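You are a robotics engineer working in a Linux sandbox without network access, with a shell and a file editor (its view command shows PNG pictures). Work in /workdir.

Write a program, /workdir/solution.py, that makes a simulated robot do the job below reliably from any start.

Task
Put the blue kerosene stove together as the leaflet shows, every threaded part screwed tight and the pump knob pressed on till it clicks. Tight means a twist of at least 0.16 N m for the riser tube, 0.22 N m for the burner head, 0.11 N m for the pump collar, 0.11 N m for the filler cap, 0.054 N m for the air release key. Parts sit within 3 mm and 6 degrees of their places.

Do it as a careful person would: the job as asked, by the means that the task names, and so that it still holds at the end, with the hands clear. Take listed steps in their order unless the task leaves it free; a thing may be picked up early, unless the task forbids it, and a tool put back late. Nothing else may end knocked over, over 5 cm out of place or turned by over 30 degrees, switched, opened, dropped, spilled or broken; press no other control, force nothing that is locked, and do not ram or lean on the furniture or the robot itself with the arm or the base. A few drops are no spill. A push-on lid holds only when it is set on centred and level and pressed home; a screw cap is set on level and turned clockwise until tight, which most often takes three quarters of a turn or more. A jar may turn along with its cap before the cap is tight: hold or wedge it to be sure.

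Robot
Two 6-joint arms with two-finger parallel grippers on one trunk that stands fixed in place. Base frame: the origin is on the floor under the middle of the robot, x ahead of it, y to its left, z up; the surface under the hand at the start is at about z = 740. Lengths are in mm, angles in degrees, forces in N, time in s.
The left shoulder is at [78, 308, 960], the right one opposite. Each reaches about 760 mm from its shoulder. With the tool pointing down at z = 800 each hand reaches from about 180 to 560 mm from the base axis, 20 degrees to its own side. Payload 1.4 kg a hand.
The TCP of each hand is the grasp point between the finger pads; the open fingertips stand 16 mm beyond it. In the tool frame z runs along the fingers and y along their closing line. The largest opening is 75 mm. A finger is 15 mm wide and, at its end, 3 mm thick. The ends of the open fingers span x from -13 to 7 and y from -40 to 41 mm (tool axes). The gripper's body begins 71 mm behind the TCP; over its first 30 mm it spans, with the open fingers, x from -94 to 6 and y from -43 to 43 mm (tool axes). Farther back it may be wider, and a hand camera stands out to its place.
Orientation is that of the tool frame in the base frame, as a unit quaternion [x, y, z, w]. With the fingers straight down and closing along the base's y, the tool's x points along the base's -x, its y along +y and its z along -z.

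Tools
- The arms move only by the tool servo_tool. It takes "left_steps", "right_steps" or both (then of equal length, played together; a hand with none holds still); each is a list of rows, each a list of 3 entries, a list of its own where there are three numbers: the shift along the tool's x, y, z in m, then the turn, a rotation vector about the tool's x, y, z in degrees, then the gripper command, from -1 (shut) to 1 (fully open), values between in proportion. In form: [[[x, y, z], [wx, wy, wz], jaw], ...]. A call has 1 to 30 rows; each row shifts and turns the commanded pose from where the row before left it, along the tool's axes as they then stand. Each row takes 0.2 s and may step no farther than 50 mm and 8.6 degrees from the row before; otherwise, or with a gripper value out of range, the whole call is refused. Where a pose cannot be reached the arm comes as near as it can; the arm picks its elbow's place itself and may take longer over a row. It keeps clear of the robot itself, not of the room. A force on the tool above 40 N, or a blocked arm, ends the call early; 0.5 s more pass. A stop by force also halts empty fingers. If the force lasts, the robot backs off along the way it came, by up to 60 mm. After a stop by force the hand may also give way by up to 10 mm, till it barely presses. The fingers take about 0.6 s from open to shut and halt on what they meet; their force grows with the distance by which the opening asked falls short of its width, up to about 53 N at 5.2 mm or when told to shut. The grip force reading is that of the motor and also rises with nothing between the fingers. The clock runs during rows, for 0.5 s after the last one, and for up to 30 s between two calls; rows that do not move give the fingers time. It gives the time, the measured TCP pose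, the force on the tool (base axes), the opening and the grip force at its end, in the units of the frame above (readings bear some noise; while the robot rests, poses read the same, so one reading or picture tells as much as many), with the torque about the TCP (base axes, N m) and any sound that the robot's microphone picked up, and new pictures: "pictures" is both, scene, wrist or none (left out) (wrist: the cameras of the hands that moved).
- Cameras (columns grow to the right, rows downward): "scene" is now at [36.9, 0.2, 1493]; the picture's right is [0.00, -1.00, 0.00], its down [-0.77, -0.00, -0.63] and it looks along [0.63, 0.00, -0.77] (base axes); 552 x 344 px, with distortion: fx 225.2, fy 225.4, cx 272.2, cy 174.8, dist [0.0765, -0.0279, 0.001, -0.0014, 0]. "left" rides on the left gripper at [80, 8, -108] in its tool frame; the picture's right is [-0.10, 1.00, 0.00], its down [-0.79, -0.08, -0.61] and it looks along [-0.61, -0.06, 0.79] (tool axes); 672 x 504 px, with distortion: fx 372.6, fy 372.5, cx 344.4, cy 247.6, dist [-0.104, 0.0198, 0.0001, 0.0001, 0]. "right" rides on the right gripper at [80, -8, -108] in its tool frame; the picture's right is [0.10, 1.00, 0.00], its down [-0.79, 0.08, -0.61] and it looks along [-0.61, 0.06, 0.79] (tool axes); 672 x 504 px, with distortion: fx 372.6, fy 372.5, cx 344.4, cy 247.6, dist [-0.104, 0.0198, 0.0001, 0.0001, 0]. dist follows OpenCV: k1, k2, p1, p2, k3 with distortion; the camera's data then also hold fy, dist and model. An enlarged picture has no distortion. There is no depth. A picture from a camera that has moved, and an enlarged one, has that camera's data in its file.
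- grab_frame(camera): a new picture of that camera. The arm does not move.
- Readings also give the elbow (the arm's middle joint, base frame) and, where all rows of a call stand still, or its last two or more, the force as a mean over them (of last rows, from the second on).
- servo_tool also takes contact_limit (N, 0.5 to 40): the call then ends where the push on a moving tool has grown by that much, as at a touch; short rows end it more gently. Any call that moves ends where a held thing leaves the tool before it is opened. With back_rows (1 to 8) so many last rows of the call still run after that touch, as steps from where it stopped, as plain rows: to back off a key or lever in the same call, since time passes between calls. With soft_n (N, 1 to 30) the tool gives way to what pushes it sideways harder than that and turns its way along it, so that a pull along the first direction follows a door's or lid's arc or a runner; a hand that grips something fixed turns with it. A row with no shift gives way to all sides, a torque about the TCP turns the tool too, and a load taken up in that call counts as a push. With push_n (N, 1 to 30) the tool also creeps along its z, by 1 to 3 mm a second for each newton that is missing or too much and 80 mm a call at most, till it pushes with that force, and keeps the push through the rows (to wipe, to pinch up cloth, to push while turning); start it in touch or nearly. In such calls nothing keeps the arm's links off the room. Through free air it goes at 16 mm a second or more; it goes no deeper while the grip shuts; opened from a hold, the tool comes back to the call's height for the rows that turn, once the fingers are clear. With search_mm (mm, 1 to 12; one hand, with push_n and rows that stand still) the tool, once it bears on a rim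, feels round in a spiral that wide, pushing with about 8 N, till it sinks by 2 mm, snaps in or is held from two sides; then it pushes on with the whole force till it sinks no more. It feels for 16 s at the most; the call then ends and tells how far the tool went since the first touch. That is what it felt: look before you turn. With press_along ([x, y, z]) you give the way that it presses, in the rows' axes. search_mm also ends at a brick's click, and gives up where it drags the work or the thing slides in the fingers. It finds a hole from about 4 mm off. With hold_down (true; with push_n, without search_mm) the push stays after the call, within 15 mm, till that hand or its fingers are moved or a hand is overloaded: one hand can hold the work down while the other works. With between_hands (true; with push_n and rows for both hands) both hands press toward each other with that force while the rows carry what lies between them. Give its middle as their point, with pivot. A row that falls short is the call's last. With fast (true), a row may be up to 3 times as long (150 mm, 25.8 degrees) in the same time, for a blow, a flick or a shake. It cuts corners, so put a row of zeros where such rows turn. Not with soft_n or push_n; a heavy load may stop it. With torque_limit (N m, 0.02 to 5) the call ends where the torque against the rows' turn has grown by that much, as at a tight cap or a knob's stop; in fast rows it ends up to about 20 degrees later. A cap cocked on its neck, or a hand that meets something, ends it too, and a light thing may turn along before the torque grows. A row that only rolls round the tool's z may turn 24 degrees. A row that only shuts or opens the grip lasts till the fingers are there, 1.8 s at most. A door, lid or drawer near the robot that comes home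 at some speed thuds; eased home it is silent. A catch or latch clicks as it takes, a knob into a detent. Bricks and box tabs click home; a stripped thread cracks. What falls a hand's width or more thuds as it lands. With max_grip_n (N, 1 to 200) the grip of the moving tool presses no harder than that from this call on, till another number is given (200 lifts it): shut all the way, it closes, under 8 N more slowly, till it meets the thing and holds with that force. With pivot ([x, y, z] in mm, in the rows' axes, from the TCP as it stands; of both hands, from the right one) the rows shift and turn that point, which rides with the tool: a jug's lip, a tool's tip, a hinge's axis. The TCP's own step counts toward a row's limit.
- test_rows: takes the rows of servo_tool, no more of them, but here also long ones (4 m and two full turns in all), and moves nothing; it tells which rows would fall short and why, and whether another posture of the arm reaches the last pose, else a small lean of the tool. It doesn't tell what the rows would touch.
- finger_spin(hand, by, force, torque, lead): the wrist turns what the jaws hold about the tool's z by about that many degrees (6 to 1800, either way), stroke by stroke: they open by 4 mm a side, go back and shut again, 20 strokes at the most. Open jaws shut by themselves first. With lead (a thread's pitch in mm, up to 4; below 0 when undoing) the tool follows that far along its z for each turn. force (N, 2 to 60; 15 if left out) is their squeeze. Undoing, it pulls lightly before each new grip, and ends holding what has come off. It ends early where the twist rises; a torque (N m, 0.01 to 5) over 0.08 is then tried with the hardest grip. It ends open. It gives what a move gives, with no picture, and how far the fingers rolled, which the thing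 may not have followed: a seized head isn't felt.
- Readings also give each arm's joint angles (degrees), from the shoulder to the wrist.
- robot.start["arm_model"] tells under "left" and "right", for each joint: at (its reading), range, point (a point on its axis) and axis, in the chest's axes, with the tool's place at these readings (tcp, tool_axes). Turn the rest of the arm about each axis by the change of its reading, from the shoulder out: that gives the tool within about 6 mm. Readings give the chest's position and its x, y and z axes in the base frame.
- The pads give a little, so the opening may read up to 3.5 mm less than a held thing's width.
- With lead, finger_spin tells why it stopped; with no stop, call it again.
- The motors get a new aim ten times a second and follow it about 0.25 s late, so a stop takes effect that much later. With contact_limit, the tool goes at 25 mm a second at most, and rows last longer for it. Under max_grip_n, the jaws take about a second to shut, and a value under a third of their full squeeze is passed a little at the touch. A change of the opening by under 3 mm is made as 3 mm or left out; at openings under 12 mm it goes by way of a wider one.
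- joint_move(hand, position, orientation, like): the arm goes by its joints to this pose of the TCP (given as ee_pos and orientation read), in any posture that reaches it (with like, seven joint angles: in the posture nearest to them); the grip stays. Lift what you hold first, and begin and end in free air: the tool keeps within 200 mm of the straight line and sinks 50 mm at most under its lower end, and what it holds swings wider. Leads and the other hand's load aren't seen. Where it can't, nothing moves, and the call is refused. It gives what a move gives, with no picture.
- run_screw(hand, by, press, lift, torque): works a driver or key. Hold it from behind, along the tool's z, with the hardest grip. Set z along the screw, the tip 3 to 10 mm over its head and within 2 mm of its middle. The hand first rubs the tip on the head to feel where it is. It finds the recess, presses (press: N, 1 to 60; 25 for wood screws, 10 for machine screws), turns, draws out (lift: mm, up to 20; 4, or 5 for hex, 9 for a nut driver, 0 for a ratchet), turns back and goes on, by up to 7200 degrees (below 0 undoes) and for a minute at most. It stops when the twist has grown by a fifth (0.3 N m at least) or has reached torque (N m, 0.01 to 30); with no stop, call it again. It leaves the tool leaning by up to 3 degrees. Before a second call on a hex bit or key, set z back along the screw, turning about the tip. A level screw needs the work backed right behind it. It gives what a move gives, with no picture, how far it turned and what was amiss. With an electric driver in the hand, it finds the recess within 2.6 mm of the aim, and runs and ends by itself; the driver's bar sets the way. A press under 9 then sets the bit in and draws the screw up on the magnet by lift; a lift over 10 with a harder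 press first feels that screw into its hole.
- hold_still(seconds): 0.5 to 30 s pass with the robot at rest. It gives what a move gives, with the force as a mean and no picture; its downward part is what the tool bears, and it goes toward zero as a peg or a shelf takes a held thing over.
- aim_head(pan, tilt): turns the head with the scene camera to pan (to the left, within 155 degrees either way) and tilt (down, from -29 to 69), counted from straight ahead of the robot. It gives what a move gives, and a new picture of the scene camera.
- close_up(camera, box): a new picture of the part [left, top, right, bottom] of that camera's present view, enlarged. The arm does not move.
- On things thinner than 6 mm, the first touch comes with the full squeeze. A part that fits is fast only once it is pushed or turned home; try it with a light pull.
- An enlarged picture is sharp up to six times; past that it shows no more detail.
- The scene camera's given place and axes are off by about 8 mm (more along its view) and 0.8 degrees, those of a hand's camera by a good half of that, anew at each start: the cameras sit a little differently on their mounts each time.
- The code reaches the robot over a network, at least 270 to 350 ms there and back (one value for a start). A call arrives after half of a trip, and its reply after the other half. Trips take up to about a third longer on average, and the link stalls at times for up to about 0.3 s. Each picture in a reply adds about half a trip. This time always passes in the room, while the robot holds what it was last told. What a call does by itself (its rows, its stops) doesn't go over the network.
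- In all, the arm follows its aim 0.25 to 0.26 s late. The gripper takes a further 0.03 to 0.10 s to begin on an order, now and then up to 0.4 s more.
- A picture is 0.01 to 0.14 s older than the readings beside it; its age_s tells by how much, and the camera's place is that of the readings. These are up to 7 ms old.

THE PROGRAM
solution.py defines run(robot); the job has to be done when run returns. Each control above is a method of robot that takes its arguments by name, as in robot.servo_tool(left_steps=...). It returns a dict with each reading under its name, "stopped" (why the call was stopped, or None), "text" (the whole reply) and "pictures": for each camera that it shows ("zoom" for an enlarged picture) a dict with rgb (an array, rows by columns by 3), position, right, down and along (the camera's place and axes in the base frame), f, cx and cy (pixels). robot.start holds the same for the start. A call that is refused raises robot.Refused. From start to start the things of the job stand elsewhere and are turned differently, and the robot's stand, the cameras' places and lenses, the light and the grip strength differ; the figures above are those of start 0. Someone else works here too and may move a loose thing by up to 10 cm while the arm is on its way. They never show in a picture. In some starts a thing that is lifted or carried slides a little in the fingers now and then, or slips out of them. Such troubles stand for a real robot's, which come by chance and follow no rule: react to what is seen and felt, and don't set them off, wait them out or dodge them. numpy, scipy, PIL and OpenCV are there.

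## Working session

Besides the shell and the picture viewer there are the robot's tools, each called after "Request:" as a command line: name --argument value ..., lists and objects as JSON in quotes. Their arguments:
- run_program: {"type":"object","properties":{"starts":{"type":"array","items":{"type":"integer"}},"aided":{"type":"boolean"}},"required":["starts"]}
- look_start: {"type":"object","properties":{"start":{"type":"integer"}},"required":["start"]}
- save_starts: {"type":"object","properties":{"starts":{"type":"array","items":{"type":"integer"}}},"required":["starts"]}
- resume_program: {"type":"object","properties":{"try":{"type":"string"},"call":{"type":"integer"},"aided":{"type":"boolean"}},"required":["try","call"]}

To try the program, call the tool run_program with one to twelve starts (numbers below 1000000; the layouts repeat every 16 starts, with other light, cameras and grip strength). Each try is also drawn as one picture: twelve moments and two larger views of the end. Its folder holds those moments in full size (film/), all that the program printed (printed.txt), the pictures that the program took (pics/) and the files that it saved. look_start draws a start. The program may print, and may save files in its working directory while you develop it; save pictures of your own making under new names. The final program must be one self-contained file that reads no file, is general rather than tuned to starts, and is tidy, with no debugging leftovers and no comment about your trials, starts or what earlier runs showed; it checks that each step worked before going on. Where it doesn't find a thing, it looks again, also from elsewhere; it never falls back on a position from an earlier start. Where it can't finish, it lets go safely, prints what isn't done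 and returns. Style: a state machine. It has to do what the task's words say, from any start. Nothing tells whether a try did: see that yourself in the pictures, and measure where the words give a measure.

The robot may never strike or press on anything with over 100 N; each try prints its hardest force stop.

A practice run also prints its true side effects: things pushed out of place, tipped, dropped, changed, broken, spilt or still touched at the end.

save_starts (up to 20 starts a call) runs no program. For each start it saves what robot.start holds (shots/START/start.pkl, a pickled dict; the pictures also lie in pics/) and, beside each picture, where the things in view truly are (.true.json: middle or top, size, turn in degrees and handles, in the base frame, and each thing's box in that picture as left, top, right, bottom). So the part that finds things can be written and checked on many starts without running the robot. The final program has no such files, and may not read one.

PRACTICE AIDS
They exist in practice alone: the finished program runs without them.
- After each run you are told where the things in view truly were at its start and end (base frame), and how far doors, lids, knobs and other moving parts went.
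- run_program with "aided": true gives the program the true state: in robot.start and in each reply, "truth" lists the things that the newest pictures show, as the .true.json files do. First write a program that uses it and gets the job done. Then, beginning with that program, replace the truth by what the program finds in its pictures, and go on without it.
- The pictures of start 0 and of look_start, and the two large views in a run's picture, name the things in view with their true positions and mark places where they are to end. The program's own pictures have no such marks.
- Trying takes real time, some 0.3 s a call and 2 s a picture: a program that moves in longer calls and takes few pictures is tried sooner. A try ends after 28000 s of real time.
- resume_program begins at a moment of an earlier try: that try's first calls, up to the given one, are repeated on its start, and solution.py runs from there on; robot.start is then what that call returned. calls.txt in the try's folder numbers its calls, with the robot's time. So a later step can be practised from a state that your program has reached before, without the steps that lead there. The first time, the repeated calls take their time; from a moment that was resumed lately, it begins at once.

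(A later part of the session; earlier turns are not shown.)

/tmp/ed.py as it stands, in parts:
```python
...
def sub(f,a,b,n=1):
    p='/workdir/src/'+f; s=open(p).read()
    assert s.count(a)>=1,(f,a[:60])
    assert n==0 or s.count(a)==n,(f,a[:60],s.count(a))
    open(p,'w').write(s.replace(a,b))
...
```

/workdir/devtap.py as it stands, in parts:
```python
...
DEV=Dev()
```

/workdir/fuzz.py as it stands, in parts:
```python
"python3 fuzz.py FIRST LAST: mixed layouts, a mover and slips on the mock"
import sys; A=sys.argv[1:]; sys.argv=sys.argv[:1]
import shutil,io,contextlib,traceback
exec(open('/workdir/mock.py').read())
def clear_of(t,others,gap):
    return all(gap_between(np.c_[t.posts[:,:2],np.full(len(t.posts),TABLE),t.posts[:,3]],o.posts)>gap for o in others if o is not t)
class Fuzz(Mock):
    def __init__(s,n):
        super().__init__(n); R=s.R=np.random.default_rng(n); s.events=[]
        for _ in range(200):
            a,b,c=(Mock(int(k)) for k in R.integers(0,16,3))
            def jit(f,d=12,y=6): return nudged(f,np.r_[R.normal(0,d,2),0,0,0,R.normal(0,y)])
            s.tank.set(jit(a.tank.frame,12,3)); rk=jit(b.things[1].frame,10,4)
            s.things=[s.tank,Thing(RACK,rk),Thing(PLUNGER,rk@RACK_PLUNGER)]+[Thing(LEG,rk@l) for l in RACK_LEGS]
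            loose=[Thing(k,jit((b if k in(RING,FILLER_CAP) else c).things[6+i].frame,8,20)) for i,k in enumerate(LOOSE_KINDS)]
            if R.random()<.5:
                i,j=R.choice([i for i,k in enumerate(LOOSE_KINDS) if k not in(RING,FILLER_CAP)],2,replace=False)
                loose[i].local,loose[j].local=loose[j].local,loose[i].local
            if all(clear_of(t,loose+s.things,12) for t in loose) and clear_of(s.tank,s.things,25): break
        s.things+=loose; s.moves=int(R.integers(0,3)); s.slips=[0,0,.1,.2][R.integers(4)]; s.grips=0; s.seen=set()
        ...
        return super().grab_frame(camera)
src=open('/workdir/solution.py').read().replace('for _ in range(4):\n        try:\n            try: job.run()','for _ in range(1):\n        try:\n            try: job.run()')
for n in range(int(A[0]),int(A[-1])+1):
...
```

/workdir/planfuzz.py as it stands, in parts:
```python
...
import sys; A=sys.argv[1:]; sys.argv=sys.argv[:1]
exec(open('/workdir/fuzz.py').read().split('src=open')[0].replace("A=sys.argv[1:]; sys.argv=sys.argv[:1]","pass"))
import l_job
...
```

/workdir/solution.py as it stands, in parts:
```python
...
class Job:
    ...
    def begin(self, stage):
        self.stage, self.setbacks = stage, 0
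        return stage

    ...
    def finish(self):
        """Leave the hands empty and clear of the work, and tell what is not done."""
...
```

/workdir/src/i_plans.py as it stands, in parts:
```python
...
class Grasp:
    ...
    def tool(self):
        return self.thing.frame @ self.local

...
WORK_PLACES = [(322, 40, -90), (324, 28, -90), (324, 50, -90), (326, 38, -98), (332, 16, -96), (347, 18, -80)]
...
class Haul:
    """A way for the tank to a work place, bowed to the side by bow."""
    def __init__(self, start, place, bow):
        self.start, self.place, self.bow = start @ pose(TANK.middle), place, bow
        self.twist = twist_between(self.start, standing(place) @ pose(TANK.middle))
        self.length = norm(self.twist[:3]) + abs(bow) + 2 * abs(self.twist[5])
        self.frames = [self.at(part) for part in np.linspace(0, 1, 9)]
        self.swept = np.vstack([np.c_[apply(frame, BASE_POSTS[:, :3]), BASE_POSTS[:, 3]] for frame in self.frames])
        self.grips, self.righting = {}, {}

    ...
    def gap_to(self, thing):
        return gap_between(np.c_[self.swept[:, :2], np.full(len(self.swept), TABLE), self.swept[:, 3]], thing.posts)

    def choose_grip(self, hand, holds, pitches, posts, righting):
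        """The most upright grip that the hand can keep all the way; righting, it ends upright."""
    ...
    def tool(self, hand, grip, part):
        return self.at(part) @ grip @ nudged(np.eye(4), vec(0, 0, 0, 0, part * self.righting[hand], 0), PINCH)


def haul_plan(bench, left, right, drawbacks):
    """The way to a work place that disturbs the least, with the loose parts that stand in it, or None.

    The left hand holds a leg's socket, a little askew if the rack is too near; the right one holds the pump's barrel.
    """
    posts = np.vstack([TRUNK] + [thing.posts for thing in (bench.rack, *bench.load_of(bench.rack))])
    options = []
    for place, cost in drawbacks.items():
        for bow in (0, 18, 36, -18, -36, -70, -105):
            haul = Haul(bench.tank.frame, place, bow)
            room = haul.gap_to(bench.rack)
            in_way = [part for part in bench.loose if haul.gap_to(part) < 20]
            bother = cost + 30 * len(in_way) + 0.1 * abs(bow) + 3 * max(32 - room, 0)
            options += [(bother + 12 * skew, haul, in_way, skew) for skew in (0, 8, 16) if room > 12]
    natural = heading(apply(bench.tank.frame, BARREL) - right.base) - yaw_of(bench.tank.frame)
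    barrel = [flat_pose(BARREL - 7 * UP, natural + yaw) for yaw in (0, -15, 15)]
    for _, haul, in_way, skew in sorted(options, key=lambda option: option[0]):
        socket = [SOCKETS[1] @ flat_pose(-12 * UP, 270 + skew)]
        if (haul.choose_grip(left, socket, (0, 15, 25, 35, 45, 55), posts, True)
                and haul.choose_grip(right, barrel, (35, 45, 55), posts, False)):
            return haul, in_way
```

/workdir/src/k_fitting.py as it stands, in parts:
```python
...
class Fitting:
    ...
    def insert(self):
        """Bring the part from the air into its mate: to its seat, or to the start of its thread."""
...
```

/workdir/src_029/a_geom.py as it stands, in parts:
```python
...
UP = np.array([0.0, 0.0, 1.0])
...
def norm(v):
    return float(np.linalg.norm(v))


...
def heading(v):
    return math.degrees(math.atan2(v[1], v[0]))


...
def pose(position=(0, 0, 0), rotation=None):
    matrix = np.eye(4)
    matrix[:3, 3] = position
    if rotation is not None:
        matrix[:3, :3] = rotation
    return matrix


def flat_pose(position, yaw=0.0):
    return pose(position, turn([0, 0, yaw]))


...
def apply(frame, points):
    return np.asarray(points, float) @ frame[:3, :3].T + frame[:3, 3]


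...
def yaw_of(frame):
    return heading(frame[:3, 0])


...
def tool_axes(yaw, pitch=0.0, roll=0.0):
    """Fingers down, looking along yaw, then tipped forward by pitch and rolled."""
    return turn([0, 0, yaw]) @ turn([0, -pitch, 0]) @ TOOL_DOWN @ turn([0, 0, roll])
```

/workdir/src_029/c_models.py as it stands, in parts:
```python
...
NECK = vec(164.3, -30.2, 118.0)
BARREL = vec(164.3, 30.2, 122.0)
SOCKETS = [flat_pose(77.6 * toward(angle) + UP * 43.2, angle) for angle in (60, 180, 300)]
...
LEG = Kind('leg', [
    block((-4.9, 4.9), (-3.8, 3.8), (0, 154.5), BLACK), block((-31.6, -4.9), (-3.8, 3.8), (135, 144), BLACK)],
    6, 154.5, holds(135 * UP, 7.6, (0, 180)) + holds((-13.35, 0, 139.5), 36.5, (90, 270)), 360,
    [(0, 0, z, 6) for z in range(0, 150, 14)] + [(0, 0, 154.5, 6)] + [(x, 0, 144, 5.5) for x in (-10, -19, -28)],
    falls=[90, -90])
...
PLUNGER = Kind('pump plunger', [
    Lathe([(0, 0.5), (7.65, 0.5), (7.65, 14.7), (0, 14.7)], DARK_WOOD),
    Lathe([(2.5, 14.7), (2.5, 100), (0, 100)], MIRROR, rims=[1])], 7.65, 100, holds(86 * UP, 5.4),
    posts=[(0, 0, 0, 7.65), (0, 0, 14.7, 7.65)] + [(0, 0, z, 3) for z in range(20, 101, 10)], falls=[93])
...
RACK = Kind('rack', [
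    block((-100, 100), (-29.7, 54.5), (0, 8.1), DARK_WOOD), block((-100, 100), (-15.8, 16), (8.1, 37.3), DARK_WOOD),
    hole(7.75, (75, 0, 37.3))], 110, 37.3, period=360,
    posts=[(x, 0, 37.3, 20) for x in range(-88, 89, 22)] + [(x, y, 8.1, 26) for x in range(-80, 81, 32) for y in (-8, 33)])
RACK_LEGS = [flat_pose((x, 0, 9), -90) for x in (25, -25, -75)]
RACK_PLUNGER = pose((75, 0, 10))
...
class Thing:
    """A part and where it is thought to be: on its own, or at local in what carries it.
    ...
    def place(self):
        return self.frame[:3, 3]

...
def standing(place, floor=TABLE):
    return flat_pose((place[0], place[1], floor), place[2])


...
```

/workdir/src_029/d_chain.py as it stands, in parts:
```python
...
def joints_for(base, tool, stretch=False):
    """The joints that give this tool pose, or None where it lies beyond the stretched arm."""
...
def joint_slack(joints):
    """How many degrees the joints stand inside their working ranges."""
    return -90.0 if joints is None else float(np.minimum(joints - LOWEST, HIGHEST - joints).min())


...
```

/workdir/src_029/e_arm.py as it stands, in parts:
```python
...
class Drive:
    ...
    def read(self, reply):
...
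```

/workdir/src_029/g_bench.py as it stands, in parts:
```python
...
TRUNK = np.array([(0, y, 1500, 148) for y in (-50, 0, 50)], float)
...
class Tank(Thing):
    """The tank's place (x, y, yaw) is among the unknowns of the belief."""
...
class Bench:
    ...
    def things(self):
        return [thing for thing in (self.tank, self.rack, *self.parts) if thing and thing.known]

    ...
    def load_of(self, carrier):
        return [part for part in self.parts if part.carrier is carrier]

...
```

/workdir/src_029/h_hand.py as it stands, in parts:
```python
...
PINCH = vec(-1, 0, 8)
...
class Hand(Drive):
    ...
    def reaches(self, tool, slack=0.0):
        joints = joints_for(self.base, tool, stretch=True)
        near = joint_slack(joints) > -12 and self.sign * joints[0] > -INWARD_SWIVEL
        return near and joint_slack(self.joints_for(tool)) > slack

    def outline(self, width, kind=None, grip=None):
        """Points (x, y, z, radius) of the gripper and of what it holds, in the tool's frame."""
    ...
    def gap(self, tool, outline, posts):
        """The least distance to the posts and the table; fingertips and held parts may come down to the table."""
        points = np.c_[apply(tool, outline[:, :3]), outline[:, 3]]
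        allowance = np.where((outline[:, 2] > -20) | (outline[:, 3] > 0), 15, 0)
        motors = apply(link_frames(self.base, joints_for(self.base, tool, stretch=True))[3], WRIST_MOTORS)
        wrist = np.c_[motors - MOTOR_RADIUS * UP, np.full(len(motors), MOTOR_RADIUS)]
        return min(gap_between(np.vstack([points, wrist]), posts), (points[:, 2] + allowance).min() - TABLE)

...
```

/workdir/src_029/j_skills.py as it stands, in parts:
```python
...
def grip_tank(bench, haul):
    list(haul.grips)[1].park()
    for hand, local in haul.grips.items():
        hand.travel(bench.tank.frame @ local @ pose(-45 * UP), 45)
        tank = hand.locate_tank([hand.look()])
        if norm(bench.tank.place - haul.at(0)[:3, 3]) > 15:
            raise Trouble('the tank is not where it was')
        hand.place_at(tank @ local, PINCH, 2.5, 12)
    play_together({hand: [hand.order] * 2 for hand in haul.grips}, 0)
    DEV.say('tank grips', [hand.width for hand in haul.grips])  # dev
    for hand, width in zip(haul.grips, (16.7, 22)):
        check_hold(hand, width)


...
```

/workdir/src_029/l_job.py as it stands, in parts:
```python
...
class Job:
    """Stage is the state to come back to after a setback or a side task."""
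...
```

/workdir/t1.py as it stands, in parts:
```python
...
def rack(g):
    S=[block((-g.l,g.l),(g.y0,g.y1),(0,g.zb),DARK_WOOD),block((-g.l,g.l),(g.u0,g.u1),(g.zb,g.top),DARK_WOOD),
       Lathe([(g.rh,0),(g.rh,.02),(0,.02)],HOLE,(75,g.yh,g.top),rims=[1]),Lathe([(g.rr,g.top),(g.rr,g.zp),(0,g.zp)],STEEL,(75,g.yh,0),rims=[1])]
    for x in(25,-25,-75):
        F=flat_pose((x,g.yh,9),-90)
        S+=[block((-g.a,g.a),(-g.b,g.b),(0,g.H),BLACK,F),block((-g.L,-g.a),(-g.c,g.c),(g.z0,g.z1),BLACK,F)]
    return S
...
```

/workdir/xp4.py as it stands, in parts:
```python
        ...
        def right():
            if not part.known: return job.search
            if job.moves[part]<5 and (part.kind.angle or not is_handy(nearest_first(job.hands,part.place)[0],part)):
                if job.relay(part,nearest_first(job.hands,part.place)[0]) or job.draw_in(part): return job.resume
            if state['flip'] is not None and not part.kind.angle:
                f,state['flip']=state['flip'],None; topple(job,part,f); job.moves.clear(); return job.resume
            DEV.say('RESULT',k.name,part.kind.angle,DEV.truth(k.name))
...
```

```bash
cd /workdir && cat > /tmp/h3.py <<'E'
import sys; A=sys.argv[1:]; sys.argv=sys.argv[:1]
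exec(open('/workdir/fuzz.py').read().split('src=open')[0].replace("A=sys.argv[1:]; sys.argv=sys.argv[:1]","pass"))
import l_job
l_job.DEV.say=lambda *a:None
for n in map(int,A):
    m=Fuzz(n); job=Job(m); b=job.bench
    b.tank=Tank(b.belief,m.tank.frame); b.rack=Thing(RACK,m.things[1].frame); b.sides=(-600,600)
    b.parts=m.things[6:]+[Thing(LEG,l,b.rack) for l in RACK_LEGS]+[Thing(PLUNGER,RACK_PLUNGER,b.rack)]
    print(n,'tank',b.tank.place.round(),round(yaw_of(b.tank.frame)),'rack',b.rack.place.round(),round(yaw_of(b.rack.frame)))
    posts = np.vstack([TRUNK] + [thing.posts for thing in (b.rack, *b.load_of(b.rack))]); hand=job.left
    natural = heading(apply(b.tank.frame, BARREL) - job.right.base) - yaw_of(b.tank.frame)
    barrel = [flat_pose(BARREL - 7 * UP, natural + yaw) for yaw in (0, -15, 15)]
    for bow in (0,-36,-70,-105):
      h=Haul(b.tank.frame,WORK_PLACES[0],bow)
      print('bow',bow,'room',round(h.gap_to(b.rack)),'right',h.choose_grip(job.right, barrel, (35, 45, 55), posts, False))
      for yaw in (270,278,286,294,255) if bow in (0,-70) else ():
        for pitch in (0,15,25,35,45,55):
            hold=SOCKETS[1] @ flat_pose(-12 * UP, yaw)
            local = hold @ pose(rotation=tool_axes(0, pitch)) @ pose(-PINCH); h.righting[hand]=pitch
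            tools = [h.tool(hand, local, part) for part in np.linspace(0, 1, 9)]; tools.append(tools[0] @ pose(-45 * UP))
            if all(hand.reaches(t,2) for t in tools): print('  ',yaw,pitch,[round(hand.gap(t,hand.outline(45),posts)) for t in tools])
E
python3 /tmp/h3.py 1097 1122
```

```text
1097 tank [636. 124. 740.] -76 rack [403. 268. 740.] -100
bow 0 room -6 right False
   270 25 [37, 37, 18, 17, 20, 15, -3, 8, 23, 56]
   270 35 [36, 31, 17, 18, 19, 12, -3, 8, 23, 40]
   270 45 [36, 24, 17, 16, 18, 8, -3, 9, 23, 32]
   270 55 [7, 4, 12, 16, 19, 4, -3, 9, 23, 8]
   278 25 [37, 37, 37, 33, 18, 9, -3, 6, 12, 74]
   278 35 [36, 36, 37, 31, 18, 5, -3, 6, 12, 59]
   278 45 [36, 31, 32, 31, 18, 1, -3, 6, 12, 50]
   278 55 [15, 19, 15, 32, 17, 0, -3, 6, 12, 29]
   286 35 [36, 36, 37, 37, 16, 3, -3, 2, 5, 73]
   286 45 [36, 36, 36, 36, 16, 5, -3, 2, 5, 68]
   286 55 [15, 32, 30, 35, 17, 5, -3, 3, 5, 41]
   294 35 [36, 36, 37, 37, 15, 6, -4, -1, 1, 73]
   294 45 [36, 36, 36, 36, 15, 6, -4, -1, 1, 68]
   294 55 [15, 33, 36, 36, 15, 5, -3, -1, 1, 41]
   255 25 [35, 15, 10, 8, 7, 15, -3, 11, 33, 18]
   255 35 [26, 14, 1, 10, 8, 14, -3, 11, 33, 8]
   255 45 [22, 14, 1, 13, 5, 14, -3, 12, 33, 9]
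   255 55 [7, -2, 4, 9, -1, 10, -3, 12, 33, 3]
bow -36 room 26 right False
bow -70 room 42 right False
   270 25 [37, 37, 37, 37, 37, 38, 38, 31, 23, 56]
   270 35 [36, 36, 37, 37, 37, 37, 38, 32, 23, 40]
   270 45 [36, 31, 36, 36, 37, 37, 38, 32, 23, 32]
   270 55 [7, 19, 36, 36, 36, 37, 37, 32, 23, 8]
   278 25 [37, 37, 37, 37, 37, 38, 38, 29, 12, 74]
   278 35 [36, 36, 37, 37, 37, 37, 38, 29, 12, 59]
   278 45 [36, 36, 36, 36, 37, 37, 38, 30, 12, 50]
   278 55 [15, 33, 36, 36, 36, 37, 37, 30, 12, 29]
   286 35 [36, 36, 37, 37, 37, 37, 38, 25, 5, 73]
   286 45 [36, 36, 36, 36, 37, 37, 38, 25, 5, 68]
   286 55 [15, 33, 36, 36, 36, 37, 37, 25, 5, 41]
   294 35 [36, 36, 37, 37, 37, 37, 38, 16, 1, 73]
   294 45 [36, 36, 36, 36, 37, 37, 38, 16, 1, 68]
   294 55 [15, 33, 36, 36, 36, 37, 37, 16, 1, 41]
   255 25 [35, 37, 30, 37, 37, 38, 38, 36, 33, 18]
   255 35 [26, 29, 26, 37, 37, 37, 38, 36, 33, 8]
   255 45 [22, 23, 26, 36, 37, 37, 38, 36, 33, 9]
   255 55 [7, 4, 14, 35, 36, 37, 37, 36, 33, 3]
bow -105 room 42 right False
1122 tank [676. 119. 740.] -86 rack [413. 330. 740.] -60
bow 0 room 66 right False
   270 45 [36, 36, 36, 36, 37, 37, 38, 38, 39, 49]
   270 55 [15, 33, 36, 36, 36, 37, 37, 38, 39, 28]
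   278 45 [36, 36, 36, 36, 37, 37, 38, 38, 39, 68]
   278 55 [15, 33, 36, 36, 36, 37, 37, 38, 39, 41]
   286 45 [36, 36, 36, 36, 37, 37, 38, 38, 39, 68]
   286 55 [15, 33, 36, 36, 36, 37, 37, 38, 39, 41]
   294 45 [36, 36, 36, 36, 37, 37, 38, 38, 39, 68]
   294 55 [15, 33, 36, 36, 36, 37, 37, 38, 39, 41]
   255 35 [36, 32, 32, 37, 37, 37, 38, 38, 39, 38]
   255 45 [35, 24, 31, 36, 37, 37, 38, 38, 39, 27]
   255 55 [15, -2, 13, 36, 36, 37, 37, 38, 39, 4]
bow -36 room 100 right False
bow -70 room 127 right False
   270 45 [36, 36, 36, 36, 37, 37, 38, 38, 39, 49]
   270 55 [15, 33, 36, 36, 36, 37, 37, 38, 39, 28]
   278 45 [36, 36, 36, 36, 37, 37, 38, 38, 39, 68]
   278 55 [15, 33, 36, 36, 36, 37, 37, 38, 39, 41]
   286 45 [36, 36, 36, 36, 37, 37, 38, 38, 39, 68]
   286 55 [15, 33, 36, 36, 36, 37, 37, 38, 39, 41]
   294 45 [36, 36, 36, 36, 37, 37, 38, 38, 39, 68]
   294 55 [15, 33, 36, 36, 36, 37, 37, 38, 39, 41]
   255 35 [36, 36, 37, 37, 37, 37, 38, 38, 39, 38]
   255 45 [35, 31, 36, 36, 37, 37, 38, 38, 39, 27]
   255 55 [15, 18, 36, 36, 36, 37, 37, 38, 39, 4]
bow -105 room 130 right False
```

```bash
cd /workdir && cat > /tmp/h4.py <<'E'
import sys; A=sys.argv[1:]; sys.argv=sys.argv[:1]
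exec(open('/workdir/fuzz.py').read().split('src=open')[0].replace("A=sys.argv[1:]; sys.argv=sys.argv[:1]","pass"))
import l_job
l_job.DEV.say=lambda *a:None
m=Fuzz(1097); job=Job(m); b=job.bench
for place in ((636,124,-76),(676,119,-86),(652,107,-89),(680,150,-78),(700,150,-78)):
    b.tank=Tank(b.belief,standing(place)); hand=job.right
    natural = heading(apply(b.tank.frame, BARREL) - job.right.base) - yaw_of(b.tank.frame)
    h=Haul(b.tank.frame,WORK_PLACES[0],0); print(place,norm((apply(b.tank.frame, BARREL) - job.right.base)[:2]).round())
    for nm,P in (('barrel',BARREL),('neck',NECK)):
      natural = heading(apply(b.tank.frame, P) - job.right.base) - yaw_of(b.tank.frame)
      for yaw in (0,-15,15):
        for pitch in (45,55,60,65,70):
            hold=flat_pose(P - 7 * UP, natural + yaw)
            local = hold @ pose(rotation=tool_axes(0, pitch)) @ pose(-PINCH); h.righting[hand]=0
            tools = [h.tool(hand, local, part) for part in np.linspace(0, 1, 9)]; tools.append(tools[0] @ pose(-45 * UP))
            sl=[round(joint_slack(hand.joints_for(t))) if hand.reaches(t,-5) else -9 for t in tools]
            if sl[0]>0: print('  ',nm,yaw,pitch,sl,round(min(hand.gap(t,hand.outline(45),TRUNK) for t in tools)),round(hand.gap(tools[0],hand.outline(45),b.tank.posts[2:4])))
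E
python3 /tmp/h4.py; cat src/d_chain.py
```

```text
from c_search import *


# ---------------------------------------------------------------------------
# Kinematics. Joints: swivel, shoulder, elbow, wrist pitch, wrist yaw, roll
# ---------------------------------------------------------------------------

SHOULDER, UPPER_ARM, FOREARM, WRIST, HAND = vec(20, 0, 0), vec(0, 0, 264), vec(245, 0, 60), 74.0, vec(44, 0, 166.3)
# Near its full stretch the arm strays from its readings, so the elbow is kept well bent.
LOWEST, HIGHEST = vec(-140, -80, 44, -84, -84, -114), vec(140, 112, 168, 84, 84, 114)
# Swivelled farther toward the other side, the arm meets the trunk.
INWARD_SWIVEL = 67


def link_frames(base, joints):
    """The frames at the six joints and the tool's frame."""
    swivel, shoulder, elbow, pitch, yaw, roll = joints
    frames = [flat_pose(base, swivel)]
    for offset, rotation in ((SHOULDER, turn([0, shoulder, 0])), (UPPER_ARM, turn([0, elbow - 90, 0])),
                             (FOREARM, turn([0, pitch - 90, 0])), (-UP * WRIST, turn([yaw, 0, 0])),
                             (0 * UP, TOOL_DOWN @ turn([0, 0, roll])), (HAND, None)):
        frames.append(frames[-1] @ pose(offset, rotation))
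    return frames


def tool_at(base, joints):
    return link_frames(base, joints)[-1]


def joints_for(base, tool, stretch=False):
    """The joints that give this tool pose, or None where it lies beyond the stretched arm."""
    wrist = apply(tool, -HAND) - base
    swivel = heading(wrist)
    axes = turn([0, 0, -swivel]) @ tool[:3, :3] @ TOOL_DOWN
    tilt = math.atan2(axes[0, 2], axes[2, 2])
    yaw = -math.degrees(math.asin(np.clip(axes[1, 2], -1, 1)))
    roll = -math.degrees(math.atan2(axes[1, 0], axes[1, 1]))
    out, up = math.hypot(*wrist[:2]) + WRIST * math.sin(tilt) - SHOULDER[0], wrist[2] + WRIST * math.cos(tilt)
    upper, fore = norm(UPPER_ARM), norm(FOREARM)
    cosine = (out * out + up * up - upper ** 2 - fore ** 2) / (2 * upper * fore)
    if abs(cosine) > 1 and not stretch:
        return None
    bend = math.acos(np.clip(cosine, -1, 1))
    shoulder = math.degrees(math.atan2(out, up) - math.atan2(fore * math.sin(bend), upper + fore * math.cos(bend)))
    elbow = math.degrees(bend + math.atan2(FOREARM[2], FOREARM[0]))
    return vec(swivel, shoulder, elbow, math.degrees(tilt) + 180 - shoulder - elbow, yaw, roll)


def joint_slack(joints):
    """How many degrees the joints stand inside their working ranges."""
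    return -90.0 if joints is None else float(np.minimum(joints - LOWEST, HIGHEST - joints).min())


def joint_twists(base, joints, point):
    """Per joint, the motion of a point on the tool (mm per radian) and the joint's axis."""
    frames = link_frames(base, joints)
    axes = np.array([frame[:3, column] for frame, column in zip(frames, (2, 1, 1, 1, 0, 2))])
    return np.cross(axes, point - np.array([frame[:3, 3] for frame in frames[:6]])), axesTraceback (most recent call last):
  File "/tmp/h4.py", line 9, in <module>
    h=Haul(b.tank.frame,WORK_PLACES[0],0); print(place,norm((apply(b.tank.frame, BARREL) - job.right.base)[:2]).round())
                                                       ^^^^^^^^^^^^^^^^^^^^^^^^^^^^^^^^^^^^^^^^^^^^^^^^^^^^^^^^^^^^^^
AttributeError: 'float' object has no attribute 'round'
```

```bash
cd /workdir && sed -i 's/print(place,norm((apply(b.tank.frame, BARREL) - job.right.base)\[:2\]).round())/print(place,round(norm((apply(b.tank.frame, BARREL) - job.right.base)[:2])))/' /tmp/h4.py && python3 /tmp/h4.py
```

```text
(636, 124, -76) 700
   barrel 0 60 [7, 31, 48, 62, 49, 38, 27, 18, 10, 26] 45 2
   barrel 0 65 [16, 37, 53, 52, 45, 34, 23, 14, 6, 34] 39 2
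   barrel 0 70 [23, 42, 48, 42, 36, 30, 20, 11, 2, 41] 34 2
   barrel -15 60 [2, 27, 44, 58, 54, 43, 33, 25, 18, 22] 36 2
   barrel -15 65 [12, 33, 49, 57, 49, 39, 29, 21, 14, 31] 28 2
   barrel -15 70 [19, 39, 52, 47, 43, 35, 26, 18, 11, 37] 21 2
   barrel 15 60 [2, 29, 47, 62, 49, 37, 25, 15, 6, 22] 63 2
   barrel 15 65 [12, 35, 52, 52, 44, 32, 21, 11, 2, 31] 59 2
   barrel 15 70 [19, 40, 49, 42, 36, 29, 18, 8, -2, 37] 56 2
   neck 0 45 [10, 32, 49, 62, 50, 39, 30, 22, 15, 23] -2 -3
   neck 0 55 [30, 47, 61, 50, 39, 29, 20, 12, 6, 43] -4 -3
   neck 0 60 [37, 53, 57, 45, 34, 24, 16, 8, 2, 50] -11 -2
   neck 0 65 [43, 55, 49, 41, 30, 20, 12, 4, -2, 56] -16 -2
   neck 0 70 [47, 45, 39, 34, 27, 17, 8, 1, -9, 48] -21 -2
   neck -15 45 [6, 29, 46, 59, 53, 43, 35, 27, 22, 19] -16 -3
   neck -15 55 [27, 44, 58, 54, 43, 34, 26, 20, 16, 39] -17 -3
   neck -15 60 [34, 50, 61, 49, 39, 30, 22, 16, 13, 47] -17 -2
   neck -15 65 [40, 55, 54, 45, 35, 26, 19, 13, 10, 53] -20 -2
   neck -15 70 [45, 49, 43, 39, 32, 23, 15, 10, 7, 51] -25 -2
   neck 15 45 [6, 31, 48, 61, 49, 38, 28, 19, 11, 19] 28 -3
   neck 15 55 [27, 46, 61, 50, 38, 27, 17, 9, 1, 39] 18 -3
   neck 15 60 [34, 52, 58, 45, 33, 23, 13, 4, -4, 47] 14 -2
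   neck 15 65 [40, 57, 50, 41, 29, 19, 9, 0, -9, 53] 11 -2
   neck 15 70 [45, 47, 40, 33, 26, 15, 5, -4, -9, 51] 9 -2
(676, 119, -86) 706
   barrel 0 60 [2, 29, 47, 62, 49, 37, 26, 16, 7, 24] 53 2
   barrel 0 65 [13, 35, 52, 52, 45, 33, 22, 12, 3, 32] 48 2
   barrel 0 70 [20, 40, 49, 42, 36, 30, 19, 9, -1, 38] 44 2
   barrel -15 65 [8, 32, 49, 56, 48, 37, 27, 17, 9, 28] 35 2
   barrel -15 70 [16, 37, 52, 46, 40, 33, 23, 14, 6, 34] 29 2
   barrel 15 65 [8, 33, 50, 53, 45, 33, 22, 11, 1, 28] 70 2
   barrel 15 70 [16, 38, 51, 43, 37, 30, 18, 8, -3, 34] 56 2
   neck 0 45 [4, 29, 47, 61, 50, 39, 29, 20, 12, 19] 16 -3
   neck 0 55 [26, 45, 60, 51, 39, 29, 19, 10, 3, 39] 7 -3
   neck 0 60 [34, 51, 59, 46, 35, 24, 14, 5, -2, 47] 2 -2
   neck 0 65 [40, 56, 50, 42, 31, 20, 10, 1, -9, 53] -1 -2
   neck 0 70 [44, 46, 40, 34, 27, 17, 7, -2, -9, 50] -4 -2
   neck -15 55 [23, 42, 57, 54, 43, 32, 23, 15, 9, 36] -11 -3
   neck -15 60 [31, 48, 62, 49, 38, 28, 19, 11, 6, 44] -15 -2
   neck -15 65 [37, 53, 54, 45, 34, 24, 15, 8, 2, 50] -21 -2
   neck -15 70 [42, 49, 43, 38, 31, 21, 12, 4, -1, 53] -26 -2
   neck 15 55 [23, 43, 58, 52, 40, 28, 18, 8, 0, 36] 38 -3
   neck 15 60 [31, 49, 60, 47, 35, 24, 13, 4, -5, 44] 37 -2
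   neck 15 65 [37, 54, 51, 43, 31, 20, 9, -1, -9, 50] 35 -2
   neck 15 70 [42, 49, 41, 35, 27, 16, 6, -4, -9, 53] 34 -2
(652, 107, -89) 671
   barrel 0 55 [14, 34, 50, 61, 49, 39, 29, 19, 11, 30] 63 1
   barrel 0 60 [23, 41, 56, 56, 44, 34, 24, 15, 7, 39] 57 2
   barrel 0 65 [30, 47, 55, 49, 40, 30, 20, 11, 2, 46] 52 2
   barrel 0 70 [36, 51, 45, 39, 34, 26, 16, 7, -1, 51] 49 2
   barrel -15 55 [11, 32, 47, 60, 52, 42, 32, 23, 16, 26] 46 1
   barrel -15 60 [20, 38, 53, 58, 47, 37, 28, 19, 11, 35] 44 2
   barrel -15 65 [27, 44, 58, 53, 43, 33, 24, 15, 8, 42] 37 2
   barrel -15 70 [33, 49, 48, 42, 38, 30, 20, 12, 4, 48] 32 2
   barrel 15 55 [11, 32, 48, 62, 50, 39, 29, 19, 10, 26] 88 1
   barrel 15 60 [20, 39, 54, 57, 45, 34, 24, 15, 6, 35] 84 2
   barrel 15 65 [27, 45, 57, 51, 41, 30, 20, 10, 1, 42] 70 2
   barrel 15 70 [33, 49, 47, 41, 35, 27, 17, 7, -2, 48] 56 2
   neck 0 45 [24, 41, 55, 57, 46, 36, 27, 18, 11, 34] 24 -3
   neck 0 55 [40, 55, 57, 45, 35, 25, 16, 9, 2, 52] 13 -3
   neck 0 60 [47, 60, 52, 40, 30, 21, 12, 4, -3, 58] 9 -2
   neck 0 65 [52, 52, 47, 36, 26, 17, 8, 0, -9, 55] 6 -2
   neck 0 70 [48, 42, 36, 31, 23, 13, 4, -4, -9, 45] 3 -2
   neck -15 45 [21, 39, 53, 59, 48, 38, 30, 22, 16, 31] -6 -3
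   neck -15 55 [38, 52, 59, 48, 38, 29, 20, 13, 8, 49] -7 -3
   neck -15 60 [44, 58, 54, 43, 33, 24, 16, 9, 4, 55] -13 -2
   neck -15 65 [50, 55, 50, 39, 29, 21, 12, 5, 0, 59] -19 -2
   neck -15 70 [51, 45, 40, 35, 26, 17, 9, 2, -4, 48] -23 -2
   neck 15 45 [21, 39, 54, 57, 46, 36, 26, 18, 10, 31] 51 -3
   neck 15 55 [38, 53, 58, 46, 36, 25, 16, 8, 0, 49] 46 -3
   neck 15 60 [44, 59, 53, 42, 31, 21, 12, 3, -9, 55] 45 -2
   neck 15 65 [50, 54, 48, 37, 27, 17, 7, -2, -9, 59] 45 -2
   neck 15 70 [51, 44, 38, 32, 24, 14, 4, -9, -9, 48] 44 -2
(680, 150, -78) 745
   neck 0 55 [5, 32, 51, 58, 45, 33, 22, 13, 5, 24] -2 -3
   neck 0 60 [16, 39, 56, 53, 40, 28, 17, 8, 1, 33] -8 -2
   neck 0 65 [24, 45, 54, 47, 36, 24, 14, 4, -3, 40] -13 -2
   neck 0 70 [30, 49, 44, 37, 31, 21, 10, 1, -9, 46] -17 -2
   neck -15 60 [12, 35, 53, 57, 44, 33, 24, 16, 10, 29] -17 -2
   neck -15 65 [20, 41, 58, 53, 40, 29, 20, 12, 7, 37] -21 -2
   neck -15 70 [26, 46, 48, 42, 37, 26, 17, 9, 4, 43] -27 -2
   neck 15 60 [12, 37, 55, 53, 39, 27, 15, 5, -4, 29] 20 -2
   neck 15 65 [20, 43, 55, 48, 35, 23, 11, 1, -9, 37] 18 -2
   neck 15 70 [26, 47, 45, 37, 31, 19, 8, -3, -9, 43] 16 -2
(700, 150, -78) 763
   neck 0 60 [4, 32, 52, 56, 42, 30, 19, 9, 1, 25] -9 -2
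   neck 0 65 [14, 39, 56, 49, 38, 26, 15, 5, -3, 33] -14 -2
   neck 0 70 [21, 43, 46, 39, 33, 22, 11, 1, -9, 39] -18 -2
   neck -15 65 [10, 35, 53, 54, 43, 31, 21, 13, 8, 29] -21 -2
   neck -15 70 [17, 40, 50, 44, 39, 28, 18, 10, 5, 35] -26 -2
   neck 15 65 [10, 37, 56, 49, 37, 24, 12, 1, -9, 29] 16 -2
   neck 15 70 [17, 42, 47, 39, 32, 21, 9, -3, -9, 35] 14 -2
```

```bash
cd /workdir && python3 - <<'E'
import sys; sys.path.insert(0,'/workdir')
from ed import *
sub('i_plans.py',"haul.choose_grip(right, barrel, (35, 45, 55), posts, False)","haul.choose_grip(right, barrel, (35, 45, 55, 60, 65, 69), posts, False)")
E
sed -i 's/s.tank.set(jit(a.tank.frame,12,3))/s.tank.set(jit(a.tank.frame,JIT,JIT\/4))/; s/^def clear_of/JIT=float(os.environ.get("JIT",12))\ndef clear_of/' fuzz.py
(JIT=20 OMP_NUM_THREADS=1 timeout 420 python3 planfuzz.py 1200 1290 > pf0.txt 2>&1 &) ; JIT=20 OMP_NUM_THREADS=1 timeout 420 python3 planfuzz.py 1300 1390 > pf1.txt 2>&1; cat pf0.txt pf1.txt | grep -c .; cat pf0.txt pf1.txt | grep -E "NO PLAN|CANNOT|skew [1-9]|Error|line" | cut -c1-200
```

```text
174
1237 tank [613. 140.] -96 rack [412. 286.] -84 [0, 8, 16, 24, 32, 40] (322, 40, -90) bow -70 skew 8 inway 4  5.3
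1306 tank [569. 149.] -89 rack [403. 320.] -66 [0, 8, 16, 24, 32, 40] (322, 40, -90) bow -36 skew 8 inway 1  4.9
1315 tank [590. 125.] -97 rack [404. 322.] -57 [0, 8, 16, 24, 32, 40] (324, 28, -90) bow 18 skew 8 inway 0  3.7
1355 tank [585. 137.] -94 rack [398. 272.] -96 [0, 8, 16, 24, 32, 40] (324, 28, -90) bow -70 skew 16 inway 4  5.1
```

```bash
cd /workdir && cat build.py; cat > xp_haul.py <<'E'
import traceback, devlog, os
def run(robot):
    devlog.Log.limit=900; robot=DEV.begin(robot); job=Job(robot)
    job.lay_out=lambda:None
    job.run(); job.finish()
E
python3 build.py xp_haul.py; sed -i 's/for skew in (0, 8, 16) if room/for skew in (16,) if room/; s/barrel, (35, 45, 55, 60, 65, 69)/barrel, (65, 69, 60)/' solution.py; grep -c -E "in \(16,\) if|\(65, 69, 60\)" solution.py
```

```text
"python3 build.py [final] : src/*.py -> solution.py"
import sys,glob,re
final='final' in sys.argv
out=[] if final else ["import sys; sys.path.insert(0,'/workdir')\n"]
for f in sorted(glob.glob('/workdir/src/*.py')):
    L=[l for l in open(f) if not re.match(r'from [a-z]_\w+ import \*',l) and not(final and l.rstrip().endswith('# dev'))]
    out.append(''.join(L).strip('\n')+'\n\n\n')
if len(sys.argv)>1 and not final: out.append(open(sys.argv[1]).read())
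s=re.sub(r'\n{4,}','\n\n\n',''.join(out)).rstrip()+'\n'
s=re.sub(r'\n\n\n(    def |    @)',r'\n\n\1',s)
open('/workdir/solution.py','w').write(s); compile(s,'solution.py','exec'); print(s.count('\n'),'lines')
2941 lines
2
```

Request:
run_program --starts '[7,10,6,1]' --aided true

```text
start 7: the program ran to its end; ended at 388 s after 186 calls; force stops 0; side effects: none; picture: runs/030_start7/film.png
truly, at the start (base frame, mm): stove tank middle [653.0, 39.0, 801.0], turned -89.0 degrees; priming cup middle [504.0, -244.0, 746.0], turned -95.0 degrees; inner burner cap middle [569.0, -225.0, 749.0], turned -124.0 degrees; outer burner cap middle [622.0, -281.0, 754.0], turned -103.0 degrees; stove leg middle [431.0, 347.0, 827.0], turned 169.0 degrees; stove leg middle [422.0, 298.0, 827.0], turned 169.0 degrees; stove leg middle [412.0, 249.0, 827.0], turned 169.0 degrees; pot ring middle [598.0, 310.0, 750.0], turned -84.0 degrees; pump plunger middle [388.0, 203.0, 800.0], turned -101.0 degrees; riser tube middle [468.0, -138.0, 769.0], turned -57.0 degrees; burner head middle [381.0, -203.0, 763.0], turned -55.0 degrees; pump collar middle [553.0, -322.0, 747.0], turned -79.0 degrees; pump knob middle [657.0, -357.0, 751.0], turned -89.0 degrees; filler cap middle [357.0, 450.0, 752.0], turned -71.0 degrees; air release key middle [470.0, -425.0, 751.0], turned -104.0 degrees; stove leg rack middle [415.0, 274.0, 759.0], turned -101.0 degrees
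truly, at the end (base frame, mm): stove tank middle [653.0, 39.0, 801.0], turned -89.0 degrees; priming cup middle [504.0, -244.0, 746.0], turned -95.0 degrees; inner burner cap middle [569.0, -225.0, 749.0], turned -124.0 degrees; outer burner cap middle [622.0, -281.0, 754.0], turned -103.0 degrees; stove leg middle [431.0, 347.0, 827.0], turned 169.0 degrees; stove leg middle [422.0, 298.0, 827.0], turned 169.0 degrees; stove leg middle [412.0, 249.0, 827.0], turned 169.0 degrees; pot ring middle [598.0, 310.0, 750.0], turned -84.0 degrees; pump plunger middle [388.0, 203.0, 800.0], turned -101.0 degrees; riser tube middle [370.0, -412.0, 769.0], turned -119.0 degrees; burner head middle [360.0, -293.0, 763.0], turned -75.0 degrees; pump collar middle [553.0, -322.0, 747.0], turned -79.0 degrees; pump knob middle [657.0, -357.0, 751.0], turned -89.0 degrees; filler cap middle [357.0, 450.0, 752.0], turned -71.0 degrees; air release key middle [470.0, -425.0, 751.0], turned -104.0 degrees; stove leg rack middle [415.0, 274.0, 759.0], turned -101.0 degrees
Setback: the fingers stand at 19.7 mm instead of 16.7
Setback: the fingers stand at 19.8 mm instead of 16.7
Setback: the fingers stand at 20.0 mm instead of 16.7
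Setback: the tank is not in sight
Setback: the fingers stand at 19.8 mm instead of 16.7
Setback: the fingers stand at 19.8 mm instead of 16.7
Setback: the fingers stand at 19.8 mm instead of 16.7
Setback: the fingers stand at 20.2 mm instead of 16.7
Setback: the fingers stand at 20.0 mm instead of 16.7
Not done: riser tube, priming cup, burner head, inner burner cap, outer burner cap, leg, leg, leg, pot ring, filler cap, air release key, pump plunger, pump collar, pump knob

start 10: the program ran to its end; ended at 311 s after 161 calls; force stops 0; side effects: none; picture: runs/030_start10/film.png
truly, at the start (base frame, mm): stove tank middle [645.0, 35.0, 801.0], turned -87.0 degrees; priming cup middle [427.0, -234.0, 746.0], turned -108.0 degrees; inner burner cap middle [530.0, -185.0, 749.0], turned -73.0 degrees; outer burner cap middle [629.0, -230.0, 754.0], turned -99.0 degrees; stove leg middle [390.0, 421.0, 827.0], turned -167.0 degrees; stove leg middle [401.0, 372.0, 827.0], turned -167.0 degrees; stove leg middle [412.0, 324.0, 827.0], turned -167.0 degrees; pot ring middle [618.0, 333.0, 750.0], turned -111.0 degrees; pump plunger middle [409.0, 272.0, 800.0], turned -77.0 degrees; riser tube middle [471.0, -167.0, 769.0], turned -127.0 degrees; burner head middle [489.0, -317.0, 763.0], turned -97.0 degrees; pump collar middle [561.0, -267.0, 747.0], turned -66.0 degrees; pump knob middle [559.0, -349.0, 751.0], turned -54.0 degrees; filler cap middle [385.0, 504.0, 752.0], turned -72.0 degrees; air release key middle [431.0, -345.0, 751.0], turned -105.0 degrees; stove leg rack middle [404.0, 347.0, 759.0], turned -77.0 degrees
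truly, at the end (base frame, mm): stove tank middle [646.0, 35.0, 801.0], turned -88.0 degrees; priming cup middle [427.0, -234.0, 746.0], turned -108.0 degrees; inner burner cap middle [530.0, -185.0, 749.0], turned -73.0 degrees; outer burner cap middle [629.0, -230.0, 754.0], turned -99.0 degrees; stove leg middle [390.0, 421.0, 827.0], turned -167.0 degrees; stove leg middle [401.0, 372.0, 827.0], turned -167.0 degrees; stove leg middle [412.0, 324.0, 827.0], turned -167.0 degrees; pot ring middle [618.0, 333.0, 750.0], turned -111.0 degrees; pump plunger middle [409.0, 272.0, 800.0], turned -77.0 degrees; riser tube middle [471.0, -167.0, 769.0], turned -127.0 degrees; burner head middle [489.0, -317.0, 763.0], turned -97.0 degrees; pump collar middle [561.0, -267.0, 747.0], turned -66.0 degrees; pump knob middle [559.0, -349.0, 751.0], turned -54.0 degrees; filler cap middle [385.0, 504.0, 752.0], turned -72.0 degrees; air release key middle [431.0, -345.0, 751.0], turned -105.0 degrees; stove leg rack middle [404.0, 347.0, 759.0], turned -77.0 degrees
Setback: the fingers stand at 20.2 mm instead of 16.7
Setback: the fingers stand at 20.1 mm instead of 16.7
Setback: the fingers stand at 20.1 mm instead of 16.7
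Setback: the fingers stand at 20.1 mm instead of 16.7
Setback: the fingers stand at 20.1 mm instead of 16.7
Setback: the fingers stand at 20.1 mm instead of 16.7
Setback: the fingers stand at 20.1 mm instead of 16.7
Setback: the fingers stand at 19.9 mm instead of 16.7
Setback: the fingers stand at 20.1 mm instead of 16.7
Not done: riser tube, priming cup, burner head, inner burner cap, outer burner cap, leg, leg, leg, pot ring, filler cap, air release key, pump plunger, pump collar, pump knob

start 6: the program ran to its end; ended at 409 s after 206 calls; force stops 0; side effects: none; picture: runs/030_start6/film.png
truly, at the start (base frame, mm): stove tank middle [568.0, 89.0, 801.0], turned -97.0 degrees; priming cup middle [328.0, -86.0, 746.0], turned -88.0 degrees; inner burner cap middle [416.0, -77.0, 749.0], turned -69.0 degrees; outer burner cap middle [587.0, -154.0, 754.0], turned -102.0 degrees; stove leg middle [335.0, 360.0, 827.0], turned -163.0 degrees; stove leg middle [349.0, 312.0, 827.0], turned -163.0 degrees; stove leg middle [364.0, 265.0, 827.0], turned -163.0 degrees; pot ring middle [656.0, 441.0, 750.0], turned -106.0 degrees; pump plunger middle [364.0, 212.0, 800.0], turned -73.0 degrees; riser tube middle [418.0, -128.0, 769.0], turned -113.0 degrees; burner head middle [370.0, -289.0, 763.0], turned -104.0 degrees; pump collar middle [430.0, -180.0, 747.0], turned -92.0 degrees; pump knob middle [677.0, -227.0, 751.0], turned -110.0 degrees; filler cap middle [425.0, 466.0, 752.0], turned -103.0 degrees; air release key middle [376.0, -355.0, 751.0], turned -110.0 degrees; stove leg rack middle [354.0, 288.0, 759.0], turned -73.0 degrees
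truly, at the end (base frame, mm): stove tank middle [568.0, 89.0, 801.0], turned -97.0 degrees; priming cup middle [514.0, -281.0, 746.0], turned -133.0 degrees; inner burner cap middle [396.0, -464.0, 749.0], turned 171.0 degrees; outer burner cap middle [587.0, -154.0, 754.0], turned -102.0 degrees; stove leg middle [335.0, 360.0, 827.0], turned -163.0 degrees; stove leg middle [349.0, 312.0, 827.0], turned -163.0 degrees; stove leg middle [364.0, 265.0, 827.0], turned -163.0 degrees; pot ring middle [656.0, 441.0, 750.0], turned -106.0 degrees; pump plunger middle [364.0, 212.0, 800.0], turned -73.0 degrees; riser tube middle [304.0, -419.0, 769.0], turned 178.0 degrees; burner head middle [370.0, -289.0, 763.0], turned -104.0 degrees; pump collar middle [482.0, -402.0, 747.0], turned -72.0 degrees; pump knob middle [677.0, -227.0, 751.0], turned -110.0 degrees; filler cap middle [425.0, 466.0, 752.0], turned -103.0 degrees; air release key middle [376.0, -355.0, 751.0], turned -110.0 degrees; stove leg rack middle [354.0, 288.0, 759.0], turned -73.0 degrees
Setback: the fingers stand at 19.9 mm instead of 16.7
Setback: the fingers stand at 19.9 mm instead of 16.7
Setback: the fingers stand at 19.9 mm instead of 16.7
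Setback: the fingers stand at 20.1 mm instead of 16.7
Setback: the fingers stand at 19.9 mm instead of 16.7
Setback: the fingers stand at 19.9 mm instead of 16.7
Setback: the fingers stand at 20.1 mm instead of 16.7
Setback: the fingers stand at 19.9 mm instead of 16.7
Setback: the fingers stand at 20.1 mm instead of 16.7
Not done: riser tube, priming cup, burner head, inner burner cap, outer burner cap, leg, leg, leg, pot ring, filler cap, air release key, pump plunger, pump collar, pump knob

start 1: the program ran to its end; ended at 430 s after 208 calls; force stops 0; side effects: none; picture: runs/030_start1/film.png
truly, at the start (base frame, mm): stove tank middle [636.0, 47.0, 801.0], turned -81.0 degrees; priming cup middle [365.0, -123.0, 746.0], turned -126.0 degrees; inner burner cap middle [431.0, -87.0, 749.0], turned -101.0 degrees; outer burner cap middle [624.0, -228.0, 754.0], turned -97.0 degrees; stove leg middle [427.0, 372.0, 827.0], turned 180.0 degrees; stove leg middle [427.0, 322.0, 827.0], turned 180.0 degrees; stove leg middle [427.0, 272.0, 827.0], turned 180.0 degrees; pot ring middle [637.0, 366.0, 750.0], turned -90.0 degrees; pump plunger middle [412.0, 222.0, 800.0], turned -90.0 degrees; riser tube middle [434.0, -144.0, 769.0], turned -106.0 degrees; burner head middle [380.0, -266.0, 763.0], turned -121.0 degrees; pump collar middle [489.0, -199.0, 747.0], turned -122.0 degrees; pump knob middle [597.0, -328.0, 751.0], turned -73.0 degrees; filler cap middle [480.0, 526.0, 752.0], turned -79.0 degrees; air release key middle [537.0, -380.0, 751.0], turned -123.0 degrees; stove leg rack middle [424.0, 297.0, 759.0], turned -90.0 degrees
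truly, at the end (base frame, mm): stove tank middle [637.0, 47.0, 801.0], turned -81.0 degrees; priming cup middle [318.0, -370.0, 746.0], turned -146.0 degrees; inner burner cap middle [425.0, -401.0, 749.0], turned -143.0 degrees; outer burner cap middle [624.0, -228.0, 754.0], turned -97.0 degrees; stove leg middle [427.0, 372.0, 827.0], turned 180.0 degrees; stove leg middle [427.0, 322.0, 827.0], turned 180.0 degrees; stove leg middle [427.0, 272.0, 827.0], turned 180.0 degrees; pot ring middle [637.0, 366.0, 750.0], turned -90.0 degrees; pump plunger middle [412.0, 222.0, 800.0], turned -90.0 degrees; riser tube middle [481.0, -311.0, 769.0], turned -159.0 degrees; burner head middle [380.0, -266.0, 763.0], turned -121.0 degrees; pump collar middle [517.0, -241.0, 747.0], turned -122.0 degrees; pump knob middle [597.0, -328.0, 751.0], turned -73.0 degrees; filler cap middle [480.0, 526.0, 752.0], turned -79.0 degrees; air release key middle [537.0, -380.0, 751.0], turned -123.0 degrees; stove leg rack middle [424.0, 297.0, 759.0], turned -90.0 degrees
Setback: the fingers stand at 20.1 mm instead of 16.7
Setback: the fingers stand at 20.1 mm instead of 16.7
Setback: the fingers stand at 19.7 mm instead of 16.7
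Setback: the fingers stand at 20.1 mm instead of 16.7
Setback: the fingers stand at 20.1 mm instead of 16.7
Setback: the fingers stand at 20.1 mm instead of 16.7
Setback: the fingers stand at 20.1 mm instead of 16.7
Setback: the fingers stand at 20.1 mm instead of 16.7
Setback: the fingers stand at 20.1 mm instead of 16.7
Not done: riser tube, priming cup, burner head, inner burner cap, outer burner cap, leg, leg, leg, pot ring, filler cap, air release key, pump plunger, pump collar, pump knob
```

```bash
cd /workdir && grep -B6 -A2 "not in sight" runs/030_start7/dev.txt | cut -c1-160; python3 - <<'E'
import sys; sys.path.insert(0,'/workdir')
from ed import *
sub('i_plans.py',"""            return haul, in_way
""","""            haul.widths = {left: 16.7 + 0.15 * skew, right: 22}
            return haul, in_way
""")
sub('i_plans.py',"self.grips, self.righting = {}, {}","self.grips, self.righting, self.widths = {}, {}, {}")
sub('j_skills.py',"for hand, width in zip(haul.grips, (16.7, 22)):","for hand, width in haul.widths.items():")
E
python3 build.py xp_haul.py; sed -i 's/for skew in (0, 8, 16) if room/for skew in (16,) if room/; s/barrel, (35, 45, 55, 60, 65, 69)/barrel, (65, 69, 60)/' solution.py
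```

```text
192s c93 p24 STATE clear_way
192s c93 p24 haul (326 38 -98) -36 ()
192s c93 p24 STATE move_tank
199s c96 p25 sight tank 5 [-.36 -.75 .17 -.06 -.05 .04] .93 289
203s c98 p25 place_at ([-5.1 2.5 -3.1] [1.0 .56 2.4])
208s c100 p26 sight tank 5 [.68 -1.2 .11 .41 .57 -.25] .50 234
208s c100 p26 SETBACK Trouble('the tank is not in sight')
208s c100 p26 STATE recover
212s c102 p26 STATE resume
2942 lines
```

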